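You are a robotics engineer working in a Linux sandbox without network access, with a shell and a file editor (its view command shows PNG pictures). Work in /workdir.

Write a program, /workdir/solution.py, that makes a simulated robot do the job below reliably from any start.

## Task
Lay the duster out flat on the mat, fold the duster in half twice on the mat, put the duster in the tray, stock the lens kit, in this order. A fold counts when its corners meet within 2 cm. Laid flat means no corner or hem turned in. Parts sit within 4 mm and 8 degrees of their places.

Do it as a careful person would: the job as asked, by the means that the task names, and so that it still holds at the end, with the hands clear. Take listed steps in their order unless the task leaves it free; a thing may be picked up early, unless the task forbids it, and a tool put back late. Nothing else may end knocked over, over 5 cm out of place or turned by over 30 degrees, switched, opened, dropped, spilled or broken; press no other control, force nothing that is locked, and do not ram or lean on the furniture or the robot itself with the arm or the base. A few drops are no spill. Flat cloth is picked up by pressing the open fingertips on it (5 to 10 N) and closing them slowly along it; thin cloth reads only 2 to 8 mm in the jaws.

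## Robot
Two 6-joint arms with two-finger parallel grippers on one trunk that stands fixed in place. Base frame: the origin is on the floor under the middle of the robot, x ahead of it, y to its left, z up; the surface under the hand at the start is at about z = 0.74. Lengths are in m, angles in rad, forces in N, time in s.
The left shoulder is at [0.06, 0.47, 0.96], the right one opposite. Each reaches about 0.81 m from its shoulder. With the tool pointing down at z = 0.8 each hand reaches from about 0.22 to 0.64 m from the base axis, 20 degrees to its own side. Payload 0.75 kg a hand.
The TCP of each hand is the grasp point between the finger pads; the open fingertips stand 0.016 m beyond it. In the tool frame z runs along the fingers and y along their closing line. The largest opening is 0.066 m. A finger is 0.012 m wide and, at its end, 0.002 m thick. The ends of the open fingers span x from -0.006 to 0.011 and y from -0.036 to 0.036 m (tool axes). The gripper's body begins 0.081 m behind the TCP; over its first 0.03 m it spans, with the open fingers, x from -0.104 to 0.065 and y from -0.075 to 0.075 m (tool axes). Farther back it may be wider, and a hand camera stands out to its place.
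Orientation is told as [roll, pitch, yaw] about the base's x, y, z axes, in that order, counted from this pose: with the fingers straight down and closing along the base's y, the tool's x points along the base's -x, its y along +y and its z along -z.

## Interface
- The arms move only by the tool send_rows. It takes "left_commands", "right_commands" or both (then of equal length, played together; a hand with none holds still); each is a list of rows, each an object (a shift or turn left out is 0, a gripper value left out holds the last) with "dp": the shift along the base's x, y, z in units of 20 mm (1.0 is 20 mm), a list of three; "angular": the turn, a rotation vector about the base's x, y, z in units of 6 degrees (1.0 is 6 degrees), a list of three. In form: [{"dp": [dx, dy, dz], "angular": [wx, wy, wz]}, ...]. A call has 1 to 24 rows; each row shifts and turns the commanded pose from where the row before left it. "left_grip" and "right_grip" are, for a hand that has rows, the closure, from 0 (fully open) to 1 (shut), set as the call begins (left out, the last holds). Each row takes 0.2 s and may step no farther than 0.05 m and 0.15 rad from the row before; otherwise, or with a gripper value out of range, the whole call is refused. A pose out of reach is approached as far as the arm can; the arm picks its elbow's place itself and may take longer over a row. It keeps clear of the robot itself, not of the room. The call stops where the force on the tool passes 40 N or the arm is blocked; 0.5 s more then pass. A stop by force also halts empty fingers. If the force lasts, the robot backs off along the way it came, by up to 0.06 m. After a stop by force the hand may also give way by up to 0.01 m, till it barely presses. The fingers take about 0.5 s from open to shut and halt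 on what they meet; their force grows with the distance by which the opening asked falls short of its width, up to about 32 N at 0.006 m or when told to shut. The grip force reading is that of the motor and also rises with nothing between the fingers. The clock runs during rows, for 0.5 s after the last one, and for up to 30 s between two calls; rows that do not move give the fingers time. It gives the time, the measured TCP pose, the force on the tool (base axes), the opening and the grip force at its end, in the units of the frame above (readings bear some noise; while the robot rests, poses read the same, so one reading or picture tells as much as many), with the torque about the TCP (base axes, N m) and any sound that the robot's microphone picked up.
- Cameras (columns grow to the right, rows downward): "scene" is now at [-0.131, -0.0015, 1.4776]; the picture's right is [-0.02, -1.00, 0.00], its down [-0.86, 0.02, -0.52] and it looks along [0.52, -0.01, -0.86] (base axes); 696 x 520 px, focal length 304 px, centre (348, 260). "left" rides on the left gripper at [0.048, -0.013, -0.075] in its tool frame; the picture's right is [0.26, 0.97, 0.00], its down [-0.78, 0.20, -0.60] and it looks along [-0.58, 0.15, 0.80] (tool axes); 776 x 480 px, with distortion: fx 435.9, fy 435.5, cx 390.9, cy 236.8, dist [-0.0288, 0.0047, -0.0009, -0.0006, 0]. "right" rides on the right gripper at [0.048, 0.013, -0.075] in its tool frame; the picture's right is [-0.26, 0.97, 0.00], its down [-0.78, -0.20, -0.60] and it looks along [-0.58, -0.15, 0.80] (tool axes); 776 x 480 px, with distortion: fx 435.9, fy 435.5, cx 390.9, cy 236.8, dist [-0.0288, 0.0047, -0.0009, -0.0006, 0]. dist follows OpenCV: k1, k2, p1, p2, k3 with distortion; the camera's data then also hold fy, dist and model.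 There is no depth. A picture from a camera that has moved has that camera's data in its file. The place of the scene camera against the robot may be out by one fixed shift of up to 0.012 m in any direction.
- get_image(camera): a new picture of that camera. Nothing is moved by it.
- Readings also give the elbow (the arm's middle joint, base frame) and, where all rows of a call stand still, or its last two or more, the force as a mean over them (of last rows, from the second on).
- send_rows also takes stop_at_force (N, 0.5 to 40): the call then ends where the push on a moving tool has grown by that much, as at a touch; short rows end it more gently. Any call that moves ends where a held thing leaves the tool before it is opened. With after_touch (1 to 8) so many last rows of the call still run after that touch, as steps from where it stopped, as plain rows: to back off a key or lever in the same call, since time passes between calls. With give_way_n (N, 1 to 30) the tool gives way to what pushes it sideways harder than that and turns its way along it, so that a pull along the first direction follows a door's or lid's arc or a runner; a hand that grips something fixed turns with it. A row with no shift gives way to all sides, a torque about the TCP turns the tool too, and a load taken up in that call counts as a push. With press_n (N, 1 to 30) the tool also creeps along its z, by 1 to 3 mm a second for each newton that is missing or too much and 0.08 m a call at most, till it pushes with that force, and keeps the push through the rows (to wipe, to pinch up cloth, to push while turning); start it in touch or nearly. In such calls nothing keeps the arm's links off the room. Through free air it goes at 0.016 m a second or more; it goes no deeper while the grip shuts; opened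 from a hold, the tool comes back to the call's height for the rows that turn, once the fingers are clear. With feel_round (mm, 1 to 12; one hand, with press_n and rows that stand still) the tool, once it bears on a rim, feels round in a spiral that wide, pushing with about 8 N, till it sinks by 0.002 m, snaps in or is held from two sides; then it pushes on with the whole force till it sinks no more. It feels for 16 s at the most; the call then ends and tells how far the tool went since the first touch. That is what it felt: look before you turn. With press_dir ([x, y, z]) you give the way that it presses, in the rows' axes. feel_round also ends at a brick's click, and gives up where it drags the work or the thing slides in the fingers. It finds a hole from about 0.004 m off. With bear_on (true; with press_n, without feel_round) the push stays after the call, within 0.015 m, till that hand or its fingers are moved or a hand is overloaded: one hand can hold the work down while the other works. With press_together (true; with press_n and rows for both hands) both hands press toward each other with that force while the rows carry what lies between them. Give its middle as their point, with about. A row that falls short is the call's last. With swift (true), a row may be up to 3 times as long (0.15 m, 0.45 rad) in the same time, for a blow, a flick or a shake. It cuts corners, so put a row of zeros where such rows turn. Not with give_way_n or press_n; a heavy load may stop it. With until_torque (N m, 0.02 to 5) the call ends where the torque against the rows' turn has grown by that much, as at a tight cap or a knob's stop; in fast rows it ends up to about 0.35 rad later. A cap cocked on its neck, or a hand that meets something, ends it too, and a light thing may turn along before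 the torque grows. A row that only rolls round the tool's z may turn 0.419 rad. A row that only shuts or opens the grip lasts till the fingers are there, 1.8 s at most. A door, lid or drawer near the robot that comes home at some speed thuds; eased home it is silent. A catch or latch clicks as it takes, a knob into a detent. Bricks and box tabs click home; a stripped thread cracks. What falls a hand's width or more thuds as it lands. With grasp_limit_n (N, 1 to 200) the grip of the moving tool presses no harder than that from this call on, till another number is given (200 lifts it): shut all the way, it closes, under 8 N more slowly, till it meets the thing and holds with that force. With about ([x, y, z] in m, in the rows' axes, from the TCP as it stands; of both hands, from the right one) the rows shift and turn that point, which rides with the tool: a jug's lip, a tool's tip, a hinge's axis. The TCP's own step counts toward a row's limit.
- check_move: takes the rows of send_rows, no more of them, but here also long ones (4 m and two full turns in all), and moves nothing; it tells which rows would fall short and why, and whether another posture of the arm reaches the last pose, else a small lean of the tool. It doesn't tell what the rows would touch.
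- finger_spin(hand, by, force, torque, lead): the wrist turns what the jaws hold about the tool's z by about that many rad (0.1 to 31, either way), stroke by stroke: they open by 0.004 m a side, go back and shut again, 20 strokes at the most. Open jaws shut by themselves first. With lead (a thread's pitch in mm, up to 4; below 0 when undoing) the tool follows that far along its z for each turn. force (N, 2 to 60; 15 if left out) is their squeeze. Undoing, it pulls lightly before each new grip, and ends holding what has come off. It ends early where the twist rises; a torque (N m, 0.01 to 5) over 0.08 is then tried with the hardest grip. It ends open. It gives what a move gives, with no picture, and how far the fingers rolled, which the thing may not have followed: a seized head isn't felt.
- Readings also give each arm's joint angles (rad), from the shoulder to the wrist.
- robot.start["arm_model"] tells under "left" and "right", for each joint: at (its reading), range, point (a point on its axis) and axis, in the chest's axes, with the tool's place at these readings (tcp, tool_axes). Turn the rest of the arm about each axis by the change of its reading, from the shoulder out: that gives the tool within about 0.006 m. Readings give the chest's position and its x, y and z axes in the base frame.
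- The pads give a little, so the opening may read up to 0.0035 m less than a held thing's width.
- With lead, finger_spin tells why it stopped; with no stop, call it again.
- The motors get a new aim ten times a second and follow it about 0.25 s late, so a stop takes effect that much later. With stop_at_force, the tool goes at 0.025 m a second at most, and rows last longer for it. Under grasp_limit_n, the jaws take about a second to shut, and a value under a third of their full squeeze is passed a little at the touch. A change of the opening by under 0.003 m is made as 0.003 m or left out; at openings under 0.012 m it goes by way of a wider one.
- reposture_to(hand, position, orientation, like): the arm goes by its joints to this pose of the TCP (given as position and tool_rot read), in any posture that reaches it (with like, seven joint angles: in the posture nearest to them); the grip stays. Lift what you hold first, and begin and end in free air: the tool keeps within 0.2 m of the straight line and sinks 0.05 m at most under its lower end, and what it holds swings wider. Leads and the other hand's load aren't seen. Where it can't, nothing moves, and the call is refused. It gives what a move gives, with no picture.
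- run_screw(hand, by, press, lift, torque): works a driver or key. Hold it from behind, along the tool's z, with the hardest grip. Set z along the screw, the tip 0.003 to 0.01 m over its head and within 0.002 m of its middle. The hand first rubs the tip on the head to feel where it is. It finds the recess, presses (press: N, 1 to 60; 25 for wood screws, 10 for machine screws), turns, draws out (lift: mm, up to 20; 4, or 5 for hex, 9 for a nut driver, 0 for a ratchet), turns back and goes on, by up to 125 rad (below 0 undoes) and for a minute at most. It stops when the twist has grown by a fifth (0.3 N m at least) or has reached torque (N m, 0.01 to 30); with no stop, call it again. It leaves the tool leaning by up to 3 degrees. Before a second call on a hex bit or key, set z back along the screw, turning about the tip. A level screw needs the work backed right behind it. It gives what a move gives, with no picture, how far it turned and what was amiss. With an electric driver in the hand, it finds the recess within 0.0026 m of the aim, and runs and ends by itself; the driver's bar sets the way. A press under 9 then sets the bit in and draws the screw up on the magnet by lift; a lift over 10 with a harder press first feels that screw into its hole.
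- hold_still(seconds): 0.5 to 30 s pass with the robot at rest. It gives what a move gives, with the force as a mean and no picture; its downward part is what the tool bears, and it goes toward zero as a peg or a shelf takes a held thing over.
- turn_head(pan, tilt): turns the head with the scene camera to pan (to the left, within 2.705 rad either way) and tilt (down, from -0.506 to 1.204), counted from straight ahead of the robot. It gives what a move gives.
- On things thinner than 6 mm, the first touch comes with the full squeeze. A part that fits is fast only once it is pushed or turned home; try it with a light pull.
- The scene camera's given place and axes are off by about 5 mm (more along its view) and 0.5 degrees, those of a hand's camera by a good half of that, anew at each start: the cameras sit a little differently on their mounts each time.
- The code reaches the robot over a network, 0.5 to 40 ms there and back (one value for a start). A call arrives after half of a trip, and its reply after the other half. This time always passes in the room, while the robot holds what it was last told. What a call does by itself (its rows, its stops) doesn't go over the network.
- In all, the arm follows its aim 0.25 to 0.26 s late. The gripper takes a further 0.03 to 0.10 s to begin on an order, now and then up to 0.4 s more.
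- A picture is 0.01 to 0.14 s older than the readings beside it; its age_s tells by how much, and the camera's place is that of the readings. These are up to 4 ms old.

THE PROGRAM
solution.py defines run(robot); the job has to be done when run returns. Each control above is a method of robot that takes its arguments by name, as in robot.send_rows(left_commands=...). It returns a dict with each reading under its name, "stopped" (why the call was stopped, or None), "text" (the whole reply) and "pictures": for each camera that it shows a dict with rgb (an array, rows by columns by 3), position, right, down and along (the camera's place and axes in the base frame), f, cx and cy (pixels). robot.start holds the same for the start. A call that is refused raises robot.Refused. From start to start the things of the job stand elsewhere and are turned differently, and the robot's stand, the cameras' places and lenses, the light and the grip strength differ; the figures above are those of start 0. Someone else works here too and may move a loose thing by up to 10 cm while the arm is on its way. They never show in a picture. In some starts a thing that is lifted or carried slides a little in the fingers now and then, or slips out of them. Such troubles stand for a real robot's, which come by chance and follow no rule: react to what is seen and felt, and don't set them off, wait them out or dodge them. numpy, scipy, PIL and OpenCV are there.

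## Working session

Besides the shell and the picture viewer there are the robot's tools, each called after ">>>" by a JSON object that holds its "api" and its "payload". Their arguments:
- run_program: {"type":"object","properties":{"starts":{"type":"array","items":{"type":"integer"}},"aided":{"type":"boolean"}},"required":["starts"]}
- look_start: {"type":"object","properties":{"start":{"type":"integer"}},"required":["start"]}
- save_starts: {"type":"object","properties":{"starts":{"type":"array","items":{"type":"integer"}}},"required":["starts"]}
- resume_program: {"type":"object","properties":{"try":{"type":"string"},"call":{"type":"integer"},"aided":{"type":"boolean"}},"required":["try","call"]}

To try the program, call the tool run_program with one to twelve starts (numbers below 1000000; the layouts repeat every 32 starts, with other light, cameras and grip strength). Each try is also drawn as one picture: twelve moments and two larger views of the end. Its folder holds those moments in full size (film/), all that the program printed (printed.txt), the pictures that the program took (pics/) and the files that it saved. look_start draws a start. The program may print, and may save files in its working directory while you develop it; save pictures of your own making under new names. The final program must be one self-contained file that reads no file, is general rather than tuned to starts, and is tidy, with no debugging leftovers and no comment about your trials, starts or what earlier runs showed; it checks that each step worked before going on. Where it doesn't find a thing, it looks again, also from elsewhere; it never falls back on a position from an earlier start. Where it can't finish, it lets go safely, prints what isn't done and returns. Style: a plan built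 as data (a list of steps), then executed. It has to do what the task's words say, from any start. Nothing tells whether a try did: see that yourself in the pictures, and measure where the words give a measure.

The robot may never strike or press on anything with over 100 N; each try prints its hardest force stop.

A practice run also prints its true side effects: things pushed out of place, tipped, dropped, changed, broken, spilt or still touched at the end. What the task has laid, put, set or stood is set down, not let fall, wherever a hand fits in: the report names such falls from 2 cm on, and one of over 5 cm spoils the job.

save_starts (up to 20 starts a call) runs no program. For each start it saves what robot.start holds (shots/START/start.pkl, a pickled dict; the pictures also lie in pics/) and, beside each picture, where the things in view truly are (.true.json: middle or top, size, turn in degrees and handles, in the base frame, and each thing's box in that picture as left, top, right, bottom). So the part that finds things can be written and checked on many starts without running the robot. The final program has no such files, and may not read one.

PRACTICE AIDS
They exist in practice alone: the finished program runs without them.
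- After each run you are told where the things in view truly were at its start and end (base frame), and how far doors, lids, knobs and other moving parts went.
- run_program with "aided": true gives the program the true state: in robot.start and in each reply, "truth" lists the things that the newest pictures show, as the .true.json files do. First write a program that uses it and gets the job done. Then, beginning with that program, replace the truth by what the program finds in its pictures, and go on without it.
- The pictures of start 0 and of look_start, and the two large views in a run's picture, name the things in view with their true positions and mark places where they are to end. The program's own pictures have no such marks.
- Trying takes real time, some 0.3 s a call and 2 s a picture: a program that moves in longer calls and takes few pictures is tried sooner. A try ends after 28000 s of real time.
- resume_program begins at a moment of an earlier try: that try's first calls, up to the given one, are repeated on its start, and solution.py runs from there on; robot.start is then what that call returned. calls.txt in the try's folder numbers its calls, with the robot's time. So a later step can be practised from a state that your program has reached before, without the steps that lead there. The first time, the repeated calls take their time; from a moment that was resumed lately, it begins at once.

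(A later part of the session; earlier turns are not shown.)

View /workdir/pics/a.png

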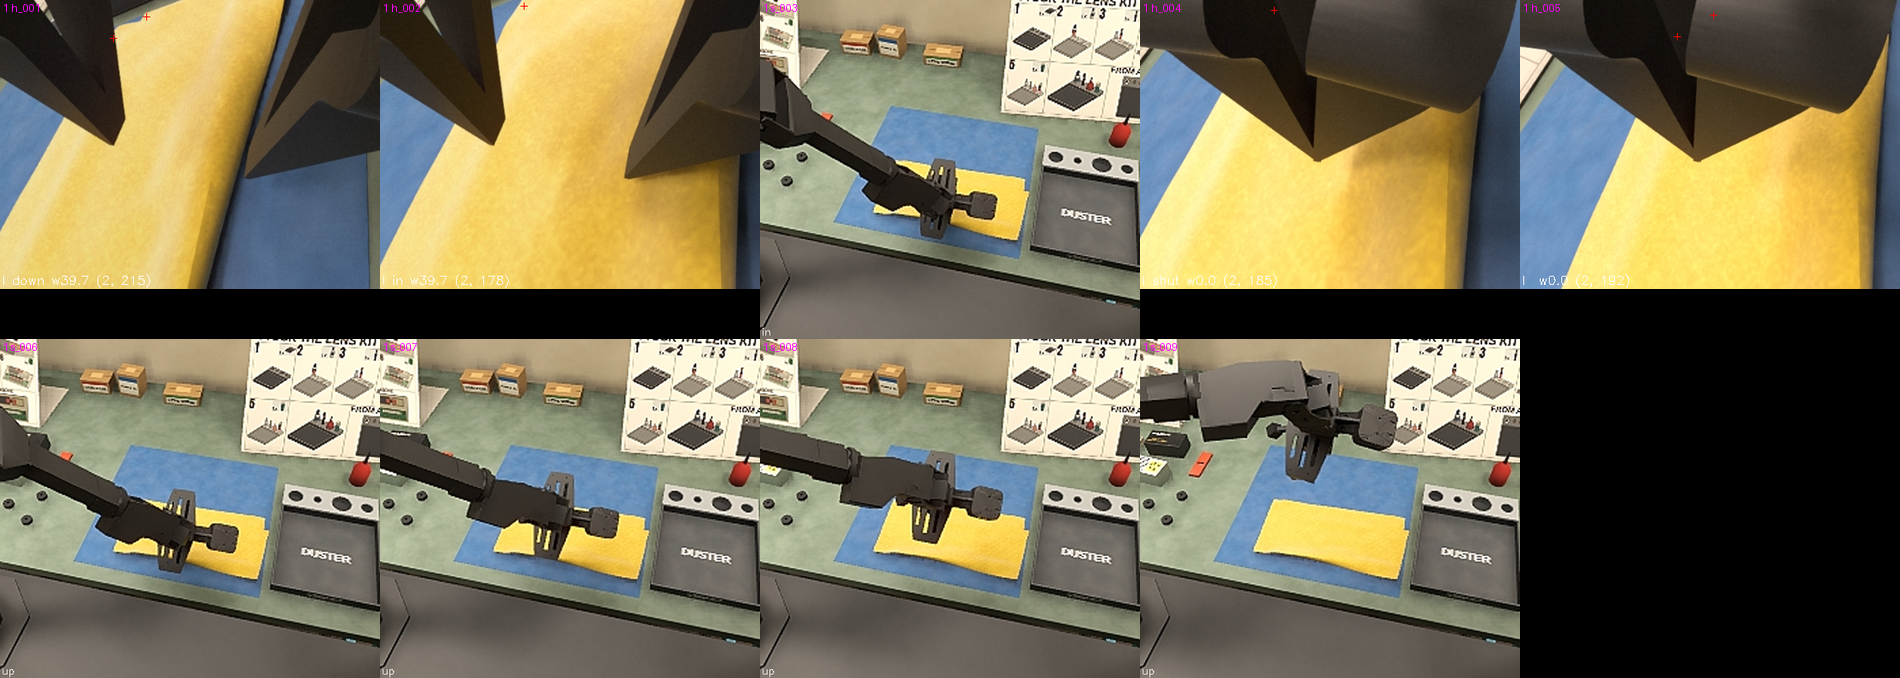

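```bash
cd /workdir; wc -l src/* dev/*; cat build.sh; cat src/05_dev.py src/10_geometry.py src/20_pictures.py
```

```text
    48 src/05_dev.py
   124 src/10_geometry.py
   150 src/20_pictures.py
   164 src/30_arms.py
   214 src/40_pinch.py
   299 src/50_spread.py
    59 src/60_fold.py
     5 dev/c.py
    16 dev/cal.py
    15 dev/e1.py
    21 dev/e2.py
    22 dev/e3.py
    70 dev/e4.py
    10 dev/e5.py
    53 dev/e6.py
    60 dev/e7.py
    33 dev/e8.py
    17 dev/grid.py
    13 dev/grips.py
   105 dev/job1.py
    58 dev/lib0.py
   108 dev/lib1.py
   106 dev/lib2.py
    20 dev/lib3.py
    18 dev/m.py
    16 dev/mont.py
    11 dev/t1.py
    29 dev/vis1.py
    21 dev/x1.py
    25 dev/x2.py
    19 dev/x3.py
     2 dev/x4.py
    10 dev/x5.py
     2 dev/x6.py
    15 dev/x7.py
    17 dev/xl.py
  1975 total
#!/bin/bash
# usage: build.sh [extra files] : development build
cd /workdir; cat src/05_dev.py src/[1-9]*.py "$@" > solution.py; echo; echo 'run = dev(run)' >> solution.py; python3 -m py_compile solution.py && echo built
import time, pickle, traceback
import numpy as np, cv2
_T0=time.time(); _log=open('log.txt','w'); _N=[0]; TRUTH={}; _calls=[0]
def _f(x):
    if isinstance(x,np.ndarray): return np.round(x,3).tolist()
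    if isinstance(x,(float,np.floating)): return round(float(x),4)
    if isinstance(x,(list,tuple)): return [_f(y) for y in x]
    if isinstance(x,dict): return {k:_f(y) for k,y in x.items()}
    return x
def log(*a): print(*[_f(x) for x in a],file=_log,flush=True)
def show(rig,hands):
    L=rig.state
    log('  >',_calls[0],L['time'],*[f"{h[0]} {_f(rig.pose(h)[:3])} {rig.pose(h)[3:].round().astype(int).tolist()} F{L[h+'_contact_force']} w{L[h+'_width']}/{L[h+'_grip_force']}" for h in hands],(L['stopped'] or '')[:100],'SHORT '+L['text'][L['text'].find('short by')-90:][:160].replace('\n',' ') if 'short by' in L['text'] else '')
def save(name,rgb,marks=(),text='',scale=1):
    im=cv2.resize(np.ascontiguousarray(rgb),None,fx=scale,fy=scale,interpolation=cv2.INTER_CUBIC)
    for i,m in enumerate(marks):
        if np.abs(m).max()<1e4: cv2.drawMarker(im,tuple(int(round((v+0.5)*scale)) for v in m),[(255,0,255),(0,255,0),(255,0,0),(0,255,255)][i%4],0,9,1)
    if im.shape[:2]==(480,776): im=np.ascontiguousarray(im[::-1,::-1])
    cv2.putText(im,text,(2,im.shape[0]-6),0,0.5,(255,255,255))
    _N[0]+=1; cv2.imwrite(f'{name}_{_N[0]:03d}.png',im[...,::-1]); log('  pic',f'{name}_{_N[0]:03d}',text,'rt',round(time.time()-_T0))
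def dump(name,obj): pickle.dump(obj,open(f'{name}_{_N[0]:03d}.pkl','wb'))
class Spy:
    def __init__(s,r): s._r=r; s.start=r.start; s.Refused=r.Refused; s._t(r.start)
    def _t(s,o):
        for t in o.get('truth') or []: TRUTH[t['name']+('2' if t['name']=='tray' and 'top' in t else '')]=t
    def __getattr__(s,k):
        def f(**kw):
            _calls[0]+=1; o=getattr(s._r,k)(**kw); s._t(o); return o
        return f
def dev(fn):
    def run(robot):
        try: fn(Spy(robot))
        except Exception: log(traceback.format_exc()); print('EXC')
    return run
def own(): return np.array(TRUTH['duster']['own_corners']) if 'duster' in TRUTH else np.zeros((0,3))
def off_corner(p):
    c=own()
    if not len(c): return None
    d=np.linalg.norm(c[:,:len(p)]-p,axis=1); return (int(d.argmin()),round(d.min()*1000))
def hp(rig,h,text=''):
    v=rig.look(h); p,a=rig.tool(h); w=rig.width(h)/2; im=v.rgb.copy()
    for c in own(): cv2.drawMarker(im,tuple(int(x) for x in np.clip(v.project(c),-999,999)),(255,0,0),0,9,1)
    save('h',np.ascontiguousarray(im[::-1,::-1][130:480,160:620]),text=f"{h[0]} {text} w{rig.width(h)*1000:.1f} {off_corner(rig.tips(h))}")
def vp(view,chart,text,marks=()):
    im=chart.rgb.copy(); t=TRUTH.get('duster')
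    for i,c in enumerate(own()): cv2.circle(im,tuple(int(round(x)) for x in chart.pixels(view.on_plane(view.project(c)))),2,(255,0,0),-1)
    log('TOP',text,t and (t['own_corners'],t['lies_open'],t['top_z']))
    save('v',im,[chart.pixels(m) for m in marks],f"{text} {t and t['lies_open']}")
"""Spread the duster, fold it twice, lay it in the tray and stock the lens kit.

Lengths are in metres, angles in degrees, places in the base frame.  A hand's
pose is (x, y, z, yaw, lean_x, lean_y): the jaws close at right angles to the
heading yaw, and the fingers lean from straight down towards (lean_x, lean_y).
"""
from dataclasses import dataclass
from itertools import permutations

import cv2
import numpy as np
from numpy.linalg import norm
from scipy.ndimage import gaussian_filter1d, minimum_filter1d
from scipy.optimize import least_squares
from scipy.spatial.transform import Rotation

HANDS = ("left", "right")
SIDE_OF = {"left": 1, "right": -1}
SHOULDER = {"left": np.array([0.06, 0.47, 0.96]), "right": np.array([0.06, -0.47, 0.96])}
UPPER_ARM, FOREARM, WRIST_TO_TCP = 0.3059, 0.3, 0.2
FINGERTIP, FULL_OPENING = 0.016, 0.066
PARKED = {"left": (0.25, 0.45, 1.05, -10, 10, 0), "right": (0.25, -0.33, 1.05, 30, 9, 5)}
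POSE_SCALE = np.array([1, 1, 1, 0.002, 0.002, 0.002])
UP = np.array([0.0, 0.0, 1.0])
FINGERS_DOWN = np.diag([-1.0, 1.0, -1.0])

TABLE = 0.741
MAT_HALF = np.array([0.19, 0.20])
SIDE = 0.316


class Failed(Exception):
    """A step could not be done."""


# ---------------------------------------------------------------- geometry

def unit(v):
    return np.asarray(v, float) / norm(v)


def heading(v):
    return np.degrees(np.arctan2(v[1], v[0]))


def towards(angle):
    return np.array([np.cos(np.radians(angle)), np.sin(np.radians(angle))])


def wrap(angle):
    return (angle + 180) % 360 - 180


def at(p, z):
    return np.array([p[0], p[1], z], float)


def bearing(hand, p):
    return heading(np.asarray(p)[:2] - SHOULDER[hand][:2])


def turn(rotvec):
    return Rotation.from_rotvec(rotvec).as_matrix()


def turn_between(a, b):
    return Rotation.from_matrix(b @ a.T).as_rotvec()


def leaning(lean_x, lean_y):
    return turn(np.radians([lean_y, -lean_x, 0]))


def tool_axes(yaw, lean_x, lean_y):
    return leaning(lean_x, lean_y) @ turn(UP * np.radians(yaw)) @ FINGERS_DOWN


def tips_at(p, z, yaw, tilt=0, lean=None):
    """The pose with the fingertips over p at height z, tilted towards the heading lean (or yaw)."""
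    wrist = np.r_[yaw, tilt * towards(yaw if lean is None else lean)]
    axes = tool_axes(*wrist)
    edge = [np.interp(-axes[2, 0], [-0.15, 0.15], [-0.004, 0.007]), 0, FINGERTIP]
    return np.r_[at(p, z) - axes @ edge, wrist]


def posture(hand, p, axes):
    """Joint angles (rad) for a pose, and the tool's twist per radian of each joint."""
    shoulder, along = SHOULDER[hand], axes[:, 2]
    wrist = p - WRIST_TO_TCP * along
    span = wrist - shoulder
    length = np.clip(norm(span), 0.05, UPPER_ARM + FOREARM - 1e-4)
    outward = unit(at(span, 0))
    sideways = np.cross(UP, outward)
    lean = np.arctan2(span @ outward, span[2]) - np.arccos(
        (UPPER_ARM ** 2 + length ** 2 - FOREARM ** 2) / (2 * UPPER_ARM * length))
    bend = np.arccos((length ** 2 - UPPER_ARM ** 2 - FOREARM ** 2) / (2 * UPPER_ARM * FOREARM))
    elbow = shoulder + UPPER_ARM * (outward * np.sin(lean) + UP * np.cos(lean))
    forearm = outward * np.sin(lean + bend) + UP * np.cos(lean + bend)
    hinge = unit(np.cross(forearm, along) + 1e-9)
    angles = np.array([
        np.arctan2(span[1], span[0]), lean, bend,
        np.arctan2(sideways @ along, np.cross(sideways, forearm) @ along),
        np.arccos(np.clip(forearm @ along, -1, 1)),
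        np.arctan2(np.cross(hinge, axes[:, 1]) @ along, hinge @ axes[:, 1])])
    about = np.array([UP, sideways, sideways, forearm, hinge, along])
    levers = p - np.array([shoulder, shoulder, elbow, wrist, wrist, wrist])
    return angles, np.c_[about, np.cross(about, levers)].T


def reachable(hand, pose, least_bend=0.4):
    """Whether a pose keeps clear of joint limits, full stretch and a straight wrist."""
    angles, _ = posture(hand, np.asarray(pose[:3], float), tool_axes(*pose[3:]))
    return bool(np.all(angles > [-1.7, -1.5, least_bend, -1.5, 0.22, -2.85])
                and np.all(angles < [1.7, 1.37, 2.45, 1.5, 2.05, 2.85]))


def within_reach(hand, pose):
    """The pose with the least added lean at which it is reachable; high up, with room to spare."""
    outward = np.r_[0, 0, 0, 0, towards(bearing(hand, pose))]
    for least_bend in (np.interp(pose[2], [0.83, 0.95], [0.4, 0.75]), 0.55, 0.4, 0.25):
        for extra in sorted(range(-40, 82, 2), key=abs):
            if reachable(hand, pose + extra * outward, least_bend):
                return pose + extra * outward
    return pose


# ---------------------------------------------------------------- pictures

@dataclass
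class View:
    """A picture with its camera; the columns of axes are right, down and along."""
    rgb: np.ndarray
    position: np.ndarray
    axes: np.ndarray
    lens: np.ndarray
    distortion: np.ndarray

    @classmethod
    def of(cls, picture):
        lens = [[picture["f"], 0, picture["cx"] - 0.5],
                [0, picture.get("fy", picture["f"]), picture["cy"] - 0.5], [0, 0, 1]]
        return cls(np.ascontiguousarray(picture["rgb"]), np.array(picture["position"], float),
                   np.column_stack([picture["right"], picture["down"], picture["along"]]),
                   np.array(lens, float), np.array(picture.get("dist", np.zeros(5)), float))

    def moved(self, twist, pivot):
        rotation = turn(twist[:3])
        return View(self.rgb, pivot + twist[3:] + rotation @ (self.position - pivot),
                    rotation @ self.axes, self.lens, self.distortion)

    def project(self, points):
        local = (np.asarray(points, float) - self.position) @ self.axes
        depth = np.maximum(local[..., 2], 1e-4)
        x, y = local[..., 0] / depth, local[..., 1] / depth
        k1, k2, p1, p2, k3 = self.distortion
        r2 = np.minimum(x * x + y * y, 3)
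        gain = 1 + r2 * (k1 + r2 * (k2 + r2 * k3))
        x, y = (x * gain + 2 * p1 * x * y + p2 * (r2 + 2 * x * x),
                y * gain + 2 * p2 * x * y + p1 * (r2 + 2 * y * y))
        return np.stack([x, y], -1) * self.lens.diagonal()[:2] + self.lens[:2, 2]

    def rays(self, pixels):
        pixels = np.asarray(pixels, float)
        flat = cv2.undistortPoints(pixels.reshape(-1, 1, 2), self.lens, self.distortion)
        return flat.reshape(pixels.shape) @ self.axes[:, :2].T + self.axes[:, 2]

    def on_plane(self, pixels, z=TABLE):
        rays = self.rays(pixels)
        return self.position + rays * (z - self.position[2]) / rays[..., 2:]

    def from_above(self, centre, half, cell, z=TABLE):
        """The plane at height z round centre, as a map with +x up and +y to the left."""
        steps = half - (np.arange(round(2 * half / cell)) + 0.5) * cell
        grid = np.stack(np.broadcast_arrays(centre[0] + steps[:, None], centre[1] + steps, z), -1)
        pixels = np.clip(self.project(grid), -1e4, 1e4).astype(np.float32)
        return Map(cv2.remap(self.rgb, pixels[..., 0], pixels[..., 1], cv2.INTER_CUBIC),
                   np.asarray(centre[:2]) + half - cell / 2, cell)


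@dataclass
class Map:
    rgb: np.ndarray
    origin: np.ndarray
    cell: float

    def places(self, pixels):
        return self.origin - np.asarray(pixels)[..., ::-1] * self.cell

    def pixels(self, places):
        return ((self.origin - np.asarray(places)[..., :2]) / self.cell)[..., ::-1]


def channels(rgb):
    return cv2.split(cv2.GaussianBlur(rgb, (0, 0), 0.8).astype(np.float32) + 1)


def grown(mask, size):
    return cv2.dilate(mask.astype(np.uint8), np.ones((size, size))) > 0


def opened(mask, size):
    return cv2.morphologyEx(mask.astype(np.uint8), cv2.MORPH_OPEN, np.ones((size, size))) > 0


def largest(mask):
    count, labels, stats, _ = cv2.connectedComponentsWithStats(mask.astype(np.uint8))
    return labels == 1 + np.argmax(stats[1:, 4]) if count > 1 else mask


def pixels_of(mask):
    return np.argwhere(mask)[:, ::-1].astype(float)


def sample(mask, pixels):
    """The mask's values at these pixels; False outside the picture."""
    columns, rows = np.moveaxis(np.clip(np.round(pixels), -1, mask.shape[::-1]).astype(int) + 1, -1, 0)
    return np.pad(mask, 1)[rows, columns]


def duster_mask(rgb):
    r, g, b = channels(rgb)
    return (r - b > 0.30 * r) & (r > g) & (g > 0.62 * r) & (g - b > 0.2 * r) & (r > 50)


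@dataclass
class Tip:
    """A convex corner of the cloth's outline."""
    point: np.ndarray
    outward: np.ndarray
    angle: float


def outline_of(chart, mask, spacing=0.002):
    """The mask's outer border as evenly spaced places."""
    contours, _ = cv2.findContours(mask.astype(np.uint8), cv2.RETR_EXTERNAL, cv2.CHAIN_APPROX_NONE)
    border = chart.places(max(contours, key=len)[:, 0])
    border = gaussian_filter1d(border, 1.5, axis=0, mode="wrap")
    border = np.vstack([border, border[:1]])
    along = np.r_[0, np.cumsum(norm(np.diff(border, axis=0), axis=1))]
    even = np.arange(0, along[-1], spacing)
    return np.column_stack([np.interp(even, along, coordinate) for coordinate in border.T])


def tips_of(outline, arm=13, bluntest=140):
    """The corners of an outline, each measured between the points arm steps before and after it."""
    before, after = np.roll(outline, arm, 0) - outline, np.roll(outline, -arm, 0) - outline
    sense = np.sign(cv2.contourArea(outline.astype(np.float32), oriented=True))
    angles = sense * (heading(before.T) - heading(after.T)) % 360
    sharpest = minimum_filter1d(angles, arm + 1, mode="wrap")
    return [Tip(outline[i], -unit(unit(before[i]) + unit(after[i])), angles[i])
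            for i in np.flatnonzero((angles == sharpest) & (angles < bluntest))]


def mat_mask(rgb):
    r, g, b = channels(rgb)
    return largest(opened((b > 1.08 * g) & (b > 1.3 * r) & (b > 50), 3))


def mat_border(rgb):
    """Pixels where the mat meets the bare table."""
    r, g, b = channels(rgb)
    mat = mat_mask(rgb)
    bare = opened((g > 1.03 * b) & (g > 0.97 * r) & (g > 60), 5)
    border = mat & grown(~mat, 3) & grown(bare, 9) & ~grown(duster_mask(rgb), 17)
    pixels = pixels_of(border)
    return pixels[::max(1, len(pixels) // 150)]


def off_border(view, pixels, mat):
    """How far, in pixels, seen points are from the mat's outline."""
    points = view.on_plane(pixels)
    gap = np.max(np.abs(points[:, :2] - mat) - MAT_HALF, axis=1)
    sight = points - view.position
    return gap * view.lens[0, 0] * -sight[:, 2] / np.sum(sight ** 2, axis=1)
```

```bash
cd /workdir; cat src/30_arms.py src/40_pinch.py
```

```text
# ---------------------------------------------------------------- the robot

class Rig:
    """Moves the arms and takes pictures, correcting both by what calibrate found."""

    def __init__(self, robot):
        self.robot, self.state = robot, robot.start
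        self.errors = {camera: np.zeros(9) for camera in ("scene", *HANDS)}

    def reading(self, hand):
        axes = Rotation.from_euler("xyz", self.state[hand + "_tool_rot"]).as_matrix() @ FINGERS_DOWN
        return np.array(self.state[hand + "_position"]), axes

    def corrected(self, hand, p, axes, sign=1):
        twist = sign * posture(hand, p, axes)[1] @ self.errors[hand][:6]
        return p + twist[3:], turn(twist[:3]) @ axes

    def tool(self, hand):
        return self.corrected(hand, *self.reading(hand))

    def tips(self, hand):
        p, axes = self.tool(hand)
        return p + FINGERTIP * axes[:, 2]

    def pose(self, hand):
        p, axes = self.tool(hand)
        lean = np.degrees(np.arccos(np.clip(-axes[2, 2], -1, 1))) * towards(heading(axes[:, 2]))
        yaw, ahead = heading((leaning(*lean).T @ axes)[:, 1]) - 90, bearing(hand, p)
        return np.r_[p, ahead + wrap(yaw - ahead), lean]

    def width(self, hand):
        return self.state[hand + "_width"]

    def force(self, hand):
        return np.array(self.state[hand + "_contact_force"])

    def shot(self, camera):
        """An uncorrected view, and a function that corrects it for given errors."""
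        view = View.of(self.robot.get_image(camera=camera)["pictures"][camera])
        if camera == "scene":
            return view, lambda errors: view.moved(errors[:6], view.position)
        p, axes = self.reading(camera)
        twists = posture(camera, p, axes)[1]
        return view, lambda errors: view.moved(
            twists @ errors[:6] + np.r_[0, 0, 0, axes @ errors[6:]], p)

    def look(self, camera):
        return self.shot(camera)[1](self.errors[camera])

    def send(self, rows, grip=None, **options):
        """Play rows of (shift, turn) for each hand; grip gives openings. True if all were played."""
        for hand, opening in (grip or {}).items():
            options[hand + "_grip"] = 1 - opening / FULL_OPENING
        for first in range(0, max(map(len, rows.values())), 24):
            commands = {hand + "_commands": [{"dp": list(shift / 0.02), "angular": list(np.degrees(spin) / 6)}
                                             for shift, spin in steps[first:first + 24]]
                        for hand, steps in rows.items()}
            self.state = self.robot.send_rows(**commands, **options)
            show(self, rows)  #D
            if self.state["stopped"] or "short by" in self.state["text"]:
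                return False
        return True

    def shift(self, shifts, step=0.02, rows=1, **options):
        rows = max(rows, *(int(np.ceil(norm(shift) / step)) for shift in shifts.values()))
        return self.send({hand: [(np.asarray(shift, float) / rows, np.zeros(3))] * rows
                          for hand, shift in shifts.items()}, **options)

    def stay(self, hands, rows=1, **options):
        return self.shift({hand: np.zeros(3) for hand in hands}, rows=rows, **options)

    def rows_through(self, paths):
        rows = {}
        for hand, poses in paths.items():
            stations = [self.reading(hand)] + [self.corrected(hand, pose[:3], tool_axes(*pose[3:]), -1) for pose in poses]
            rows[hand] = [(b[0] - a[0], turn_between(a[1], b[1])) for a, b in zip(stations, stations[1:])]
        split = {hand: [] for hand in rows}
        for together in zip(*rows.values()):
            parts = 1 + int(max(max(norm(shift) / 0.049, norm(spin) / 0.145) for shift, spin in together))
            for hand, (shift, spin) in zip(rows, together):
                split[hand] += [(shift / parts, spin / parts)] * parts
        return split

    def move(self, paths, step=0.04, **options):
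        """Take each hand through its poses (one, or as many as the other's), leaning it where reach needs that."""
        paths = {hand: np.vstack([self.pose(hand), path]) for hand, path in paths.items()}
        dense = {hand: [] for hand in paths}
        for leg in range(1, max(map(len, paths.values()))):
            count = 1 + int(max(max(norm(change[:3]) / step, norm(change[3:]) / 6)
                                for change in (path[leg] - path[leg - 1] for path in paths.values())))
            for hand, path in paths.items():
                dense[hand] += [within_reach(hand, pose) for pose in np.linspace(*path[leg - 1:leg + 1], count + 1)[1:]]
        while not self.send(self.rows_through(dense), **options):
            done = np.argmin(sum(norm((np.array(poses) - self.pose(hand)) * POSE_SCALE, axis=1)
                                 for hand, poses in dense.items()))
            dense = {hand: poses[done + 2:] for hand, poses in dense.items()}
            if self.state["stopped"] or not any(dense.values()):
                return False
        return True

    def settle(self, poses, within=0.0015, **options):
        """Repeat a short move till the soft joints have really got there, or what lies below holds the hand up."""
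        poses = {hand: np.array(pose) for hand, pose in poses.items()}
        for attempt in range(4):
            for hand, pose in poses.items():
                if attempt and self.force(hand)[2] > 12:
                    pose[2] = max(pose[2], self.pose(hand)[2])
            misses = [self.pose(hand) - pose for hand, pose in poses.items()]
            if all(norm(miss[:3]) < within and norm(miss[3:]) < 500 * within for miss in misses):
                break
            self.move(poses, step=0.02, **options)

    def rise(self, hands, z):
        self.shift({hand: UP * max(0.0, z - self.pose(hand)[2]) for hand in hands}, step=0.03)

    def park(self, hands=HANDS):
        self.move({hand: [np.r_[self.pose(hand)[:2], max(self.pose(hand)[2], 0.93), self.pose(hand)[3:]],
                          PARKED[hand]] for hand in hands})

    def calibrate(self, shots, mat):
        """Fit the errors of joints and cameras, and the mat's place, to views of the mat's border."""
        joints = np.r_[np.radians([0.5, 0.5, 0.5, 2, 2, 3]), [0.002] * 3]
        spread = np.r_[np.radians([0.5] * 3), [0.01] * 6, joints, joints]
        cameras = ("scene", *HANDS)
        seen = [(cameras.index(camera), correct, mat_border(view.rgb)) for camera, view, correct in shots]

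        def misfit(x):
            errors = (x[2:] * spread).reshape(3, 9)
            return np.concatenate([off_border(correct(errors[i]), pixels, mat + x[:2] / 100) * 0.2
                                   for i, correct, pixels in seen if len(pixels) > 20] + [x[2:] * 0.5])

        x = least_squares(misfit, np.zeros(29), loss="soft_l1", f_scale=0.5).x
        self.errors = dict(zip(cameras, (x[2:] * spread).reshape(3, 9)))
        log("calibrated", mat + x[:2] / 100, [(c, np.degrees(e[:6]).round(2).tolist(), (e[6:] * 1000).round(1).tolist()) if c != "scene" else (np.degrees(e[:3]).round(2).tolist(), (e[3:6] * 1000).round(1).tolist()) for c, e in self.errors.items()], "rms px", np.sqrt(np.mean(misfit(x)[:-27] ** 2)) * 5, [len(s[2]) for s in seen])  #D
        return mat + x[:2] / 100


SURVEY = [
    {"left": (-0.08, 0.17, 0.97, -55, 0, 0), "right": (-0.17, -0.24, 0.97, 50, 6, 8)},
    {"left": (0.02, 0.20, 0.88, -115, 0, 0), "right": (-0.13, -0.20, 0.88, 5, 20, 2)},
    {"left": (0.0, 0.07, 0.88, 15, 10, 3), "right": (-0.15, -0.22, 0.88, 95, 0, 15)},
]


def survey(rig):
    """Find the mat, and calibrate the arms and cameras on it. Returns its centre."""
    rig.move({hand: PARKED[hand] for hand in HANDS}, grip=dict.fromkeys(HANDS, FULL_OPENING))
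    for pan, tilt in [(0.22, 0.9), (0.0, 1.0), (0.45, 0.9)]:
        rig.state = rig.robot.turn_head(pan=pan, tilt=tilt)
        shots = [("scene", *rig.shot("scene"))]
        table = shots[0][1].from_above([0.5, 0.2], 0.45, 0.002)
        places = table.places(pixels_of(mat_mask(table.rgb)))
        if len(places) and np.all(np.abs(np.ptp(places, axis=0) - 2 * MAT_HALF) < 0.06):
            break
    else:
        raise Failed("the mat was not found")
    mat = (places.min(0) + places.max(0)) / 2
    for poses in SURVEY:
        rig.move({hand: np.add(pose, [*mat, 0, 0, 0, 0]) for hand, pose in poses.items()})
        rig.stay(HANDS)
        shots += [(hand, *rig.shot(hand)) for hand in HANDS]
    return rig.calibrate(shots, mat)


# ---------------------------------------------------------------- taking hold of cloth

PRESS = {"press_n": 7, "press_dir": [0, 0, -1]}


def wrist_for(hand, point, pleat, leeway):
    """(cost, yaw, tilt) of the best way to pinch up a pleat of that heading at a point, or None."""
    ahead = bearing(hand, point)
    margin = 0.015 * towards(ahead)
    options = []
    for off in range(-leeway, leeway + 1, 10):
        for yaw in (ahead + wrap(pleat + off - ahead), ahead + wrap(pleat + off + 180 - ahead)):
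            if abs(yaw - ahead) > 115:
                continue
            for tilt in range(0, 43, 3):
                if all(reachable(hand, tips_at(point + margin * side, z, yaw, tilt))
                       for side, z in [(1, TABLE), (-1, TABLE), (0, TABLE + 0.06)]):
                    options.append((abs(off) + 0.3 * tilt + 0.1 * abs(yaw - ahead), yaw, tilt))
                    break
    return min(options, default=None)


def roll_of(rig, hand):
    return np.degrees(np.arcsin(rig.tool(hand)[1][2, 1]))


def rock(rig, rolls, rows):
    """Press the fingertips down while rolling them. Returns each hand's roll and height."""
    still = np.zeros(3)
    rig.send({hand: [(still, at(towards(rig.pose(hand)[3]), 0) * np.radians(roll - roll_of(rig, hand)) / 2)] * 2
              + [(still, still)] * rows for hand, roll in rolls.items()}, **PRESS)
    return {hand: (roll_of(rig, hand), rig.tips(hand)[2]) for hand in rolls}


def press_level(rig, hands):
    """Press both fingertips of each hand on the table: it sits lowest where they are level."""
    one = rock(rig, dict.fromkeys(hands, -4), 7)
    other = rock(rig, dict.fromkeys(hands, 4), 2)
    level = {hand: np.clip((one[hand][0] + other[hand][0]) / 2 + np.degrees(
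        (one[hand][1] - other[hand][1]) / (rig.width(hand) + 0.002)), -3, 3) for hand in hands}
    got = rock(rig, level, 1)
    if any(abs(got[hand][0] - level[hand]) > 0.5 for hand in hands):
        got = rock(rig, level, 1)
    log("level", level, got)  #D


@dataclass
class Hold:
    """Where to pinch: at a tip of the cloth, in a pleat of that heading.

    With an offset the outer fingertip stands that far from the tip; without, the jaws close across the tip.
    """
    tip: Tip
    pleat: float
    offset: np.ndarray = None

    @classmethod
    def across(cls, tip):
        return cls(tip, heading(tip.outward))

    def wrist(self, hand):
        if self.offset is None:
            return wrist_for(hand, self.tip.point - 0.02 * self.tip.outward, self.pleat, 50)
        return wrist_for(hand, self.tip.point + self.offset - 0.01 * self.tip.outward, self.pleat, 20)


def viewpoint(point, z, yaw, tilt, aside=0.0):
    """A pose from which the hand's camera sees a point between the open fingers."""
    pose = tips_at(point, z, yaw, tilt)
    pose[:3] = at(point, z) - tool_axes(*pose[3:]) @ [-0.028, aside, 0.095]
    return pose


def height_of(views, point):
    """The height of the cloth's border, which the first view shows over a point of the table."""
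    masks = [duster_mask(view.rgb) for view in views]
    pixel = views[0].project(at(point, TABLE))
    steps = np.linspace(-0.012, 0.012, 25)
    square = np.array([(x, y, 0) for x in steps for y in steps])

    def mismatch(z):
        points = views[0].on_plane(pixel, z) + square
        one, other = (sample(mask, view.project(points)) for mask, view in zip(masks, views))
        return np.mean(one != other) + 0.3 * (z - TABLE)

    return min(TABLE + np.arange(0, 0.05, 0.002), key=mismatch)


def pinch_spot(views, hold, yaw, opening):
    """Where to close the jaws, from two close views of the tip; None if it is not there."""
    def cloth_at(z, around, radius):
        chart = views[0].from_above(around, 0.08, 0.0005, z)
        mask = opened(duster_mask(chart.rgb), 5)
        places = chart.places(pixels_of(mask))
        return chart, mask, places[norm(places - around, axis=1) < radius]

    _, _, cloth = cloth_at(TABLE, hold.tip.point, 0.035)
    if len(cloth) < 50:
        save("p", views[0].rgb, text="none")  #D
        return None
    seen = cloth[np.argmax(cloth @ hold.tip.outward)]
    z = height_of(views, seen)
    end = views[0].on_plane(views[0].project(at(seen, TABLE)), z)[:2]
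    chart, mask, cloth = cloth_at(z, end, 0.025)
    across, steps = towards(yaw + 90), np.arange(-0.05, 0.0501, 0.001)
    if hold.offset is not None:
        spot = end + hold.offset - across * np.sign(across @ hold.tip.outward) * opening / 2
    else:
        inward = unit(cloth.mean(0) - end)
        for depth in np.arange(0.014, 0.029, 0.002):
            covered = steps[sample(mask, chart.pixels(end + depth * inward + steps[:, None] * across))]
            if len(covered) > 1000 * opening + 3:
                break
        if len(covered) == 0:
            return None
        slack = max(0, (np.ptp(covered) - opening) / 2 - 0.003)
        middle = (covered[0] + covered[-1]) / 2
        spot = end + depth * inward + across * (middle - np.clip(middle, -slack, slack))
    save("p", chart.rgb, chart.pixels(np.array([hold.tip.point, end, spot + across * opening / 2, spot - across * opening / 2])), f"z{(z - TABLE) * 1000:.0f} {off_corner(at(end, z))}")  #D
    return spot


def holding(rig, hand):
    return 0.0005 < rig.width(hand) < 0.025 and rig.state[hand + "_grip_force"] > 1.5


def close_on(rig, spots, wrists, opening):
    """Press the fingertips on the spots, close them along the cloth and lift. Returns the hands that missed."""
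    poses = {hand: tips_at(spot, TABLE + 0.009, *wrists[hand]) for hand, spot in spots.items()}
    rig.move({hand: [pose + np.r_[height * UP, 0, 0, 0] for height in (0.04, 0.012)] for hand, pose in poses.items()},
             step=0.02, grip=dict.fromkeys(spots, opening))
    rig.settle(poses, 0.002)
    press_level(rig, spots)
    for hand in spots: hp(rig, hand)  #D
    for _ in range(3):
        if rig.stay(spots, grip=dict.fromkeys(spots, 0), grasp_limit_n=30, **PRESS) and all(
                rig.width(hand) < 0.006 for hand in spots):
            break
    rig.shift({hand: 0.055 * UP for hand in spots})
    for hand in spots: hp(rig, hand); log("PINCH", hand, opening, wrists[hand], rig.width(hand), off_corner(rig.tips(hand)))  #D
    return [hand for hand in spots if not holding(rig, hand)]


def pinch(rig, holds, opening=0.048):
    """Pinch up the cloth at each given hand's hold. True if every hand has it."""
    wrists = {hand: hold.wrist(hand)[1:] for hand, hold in holds.items()}
    waiting = list(holds)
    rig.rise(waiting, 0.86)
    for attempt in range(3):
        views = {hand: [] for hand in waiting}
        for aside in (0.03, 0.0):
            poses = {hand: viewpoint(holds[hand].tip.point, TABLE, *wrists[hand], aside * SIDE_OF[hand])
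                     for hand in waiting}
            if aside and not attempt:
                poses = {hand: [np.r_[pose[:2], 0.88, pose[3:]], pose] for hand, pose in poses.items()}
            rig.move(poses, grip=dict.fromkeys(waiting, FULL_OPENING))
            for hand in waiting:
                views[hand].insert(0, rig.look(hand))
        spots = {hand: pinch_spot(views[hand], holds[hand], wrists[hand][0], opening) for hand in waiting}
        if any(spot is None for spot in spots.values()):
            return False
        waiting = close_on(rig, spots, wrists, opening)
        if not waiting:
            return True
        opening = min(FULL_OPENING, opening + 0.008)
    return False


def let_go(rig, hands, opening=0.03):
    rig.stay(hands, grip=dict.fromkeys(hands, opening))
    rig.rise(hands, 0.86)


def span(rig):
    return norm(rig.tips("left") - rig.tips("right"))


def stretch(rig, most):
    """Part the hands till the cloth is taut. Returns the width between them."""
    apart = unit(rig.tips("left") - rig.tips("right"))
    for _ in range(10):
        before = span(rig)
        way = apart * min(0.06, (most + 0.02 - before) / 2)
        rig.shift({"left": way, "right": -way}, step=0.004, stop_at_force=6)
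        log("stretch", before, span(rig))  #D
        if span(rig) < before + 0.004 or span(rig) > most or not all(holding(rig, hand) for hand in HANDS):
            break
    return span(rig)


def stroke_wrist(hand, start, shift):
    farthest = max(start, start + shift, key=lambda p: norm(p - SHOULDER[hand][:2]))
    return wrist_for(hand, farthest, bearing(hand, farthest), 0)


def drag(rig, strokes):
    """Press the fingertips of each hand on the cloth at a start and pull it along the table by a shift."""
    wrists = {hand: stroke_wrist(hand, *stroke)[1:] for hand, stroke in strokes.items()}
    rig.rise(strokes, 0.82)
    rig.move({hand: [tips_at(start, z, *wrists[hand]) for z in (0.82, TABLE + 0.025)]
              for hand, (start, _) in strokes.items()}, grip=dict.fromkeys(strokes, 0))
    rig.settle({hand: tips_at(start, TABLE + 0.008, *wrists[hand]) for hand, (start, _) in strokes.items()}, 0.004)
    rig.stay(strokes, rows=7, **PRESS)
    begun = {hand: rig.tips(hand)[:2] for hand in strokes}
    pieces = 1 + int(max(norm(shift) for _, shift in strokes.values()) / 0.025)
    for piece in range(1, pieces + 3):
        ways = {hand: begun[hand] + shift * min(1, piece / pieces) - rig.tips(hand)[:2]
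                for hand, (_, shift) in strokes.items()}
        if piece > pieces and max(map(norm, ways.values())) < 0.004:
            break
        rig.shift({hand: at(way, 0) for hand, way in ways.items()}, step=0.008, **PRESS)
    rig.move({hand: rig.pose(hand) + np.r_[0.06 * UP, 0, 0, 0] for hand in strokes}, step=0.02)
```

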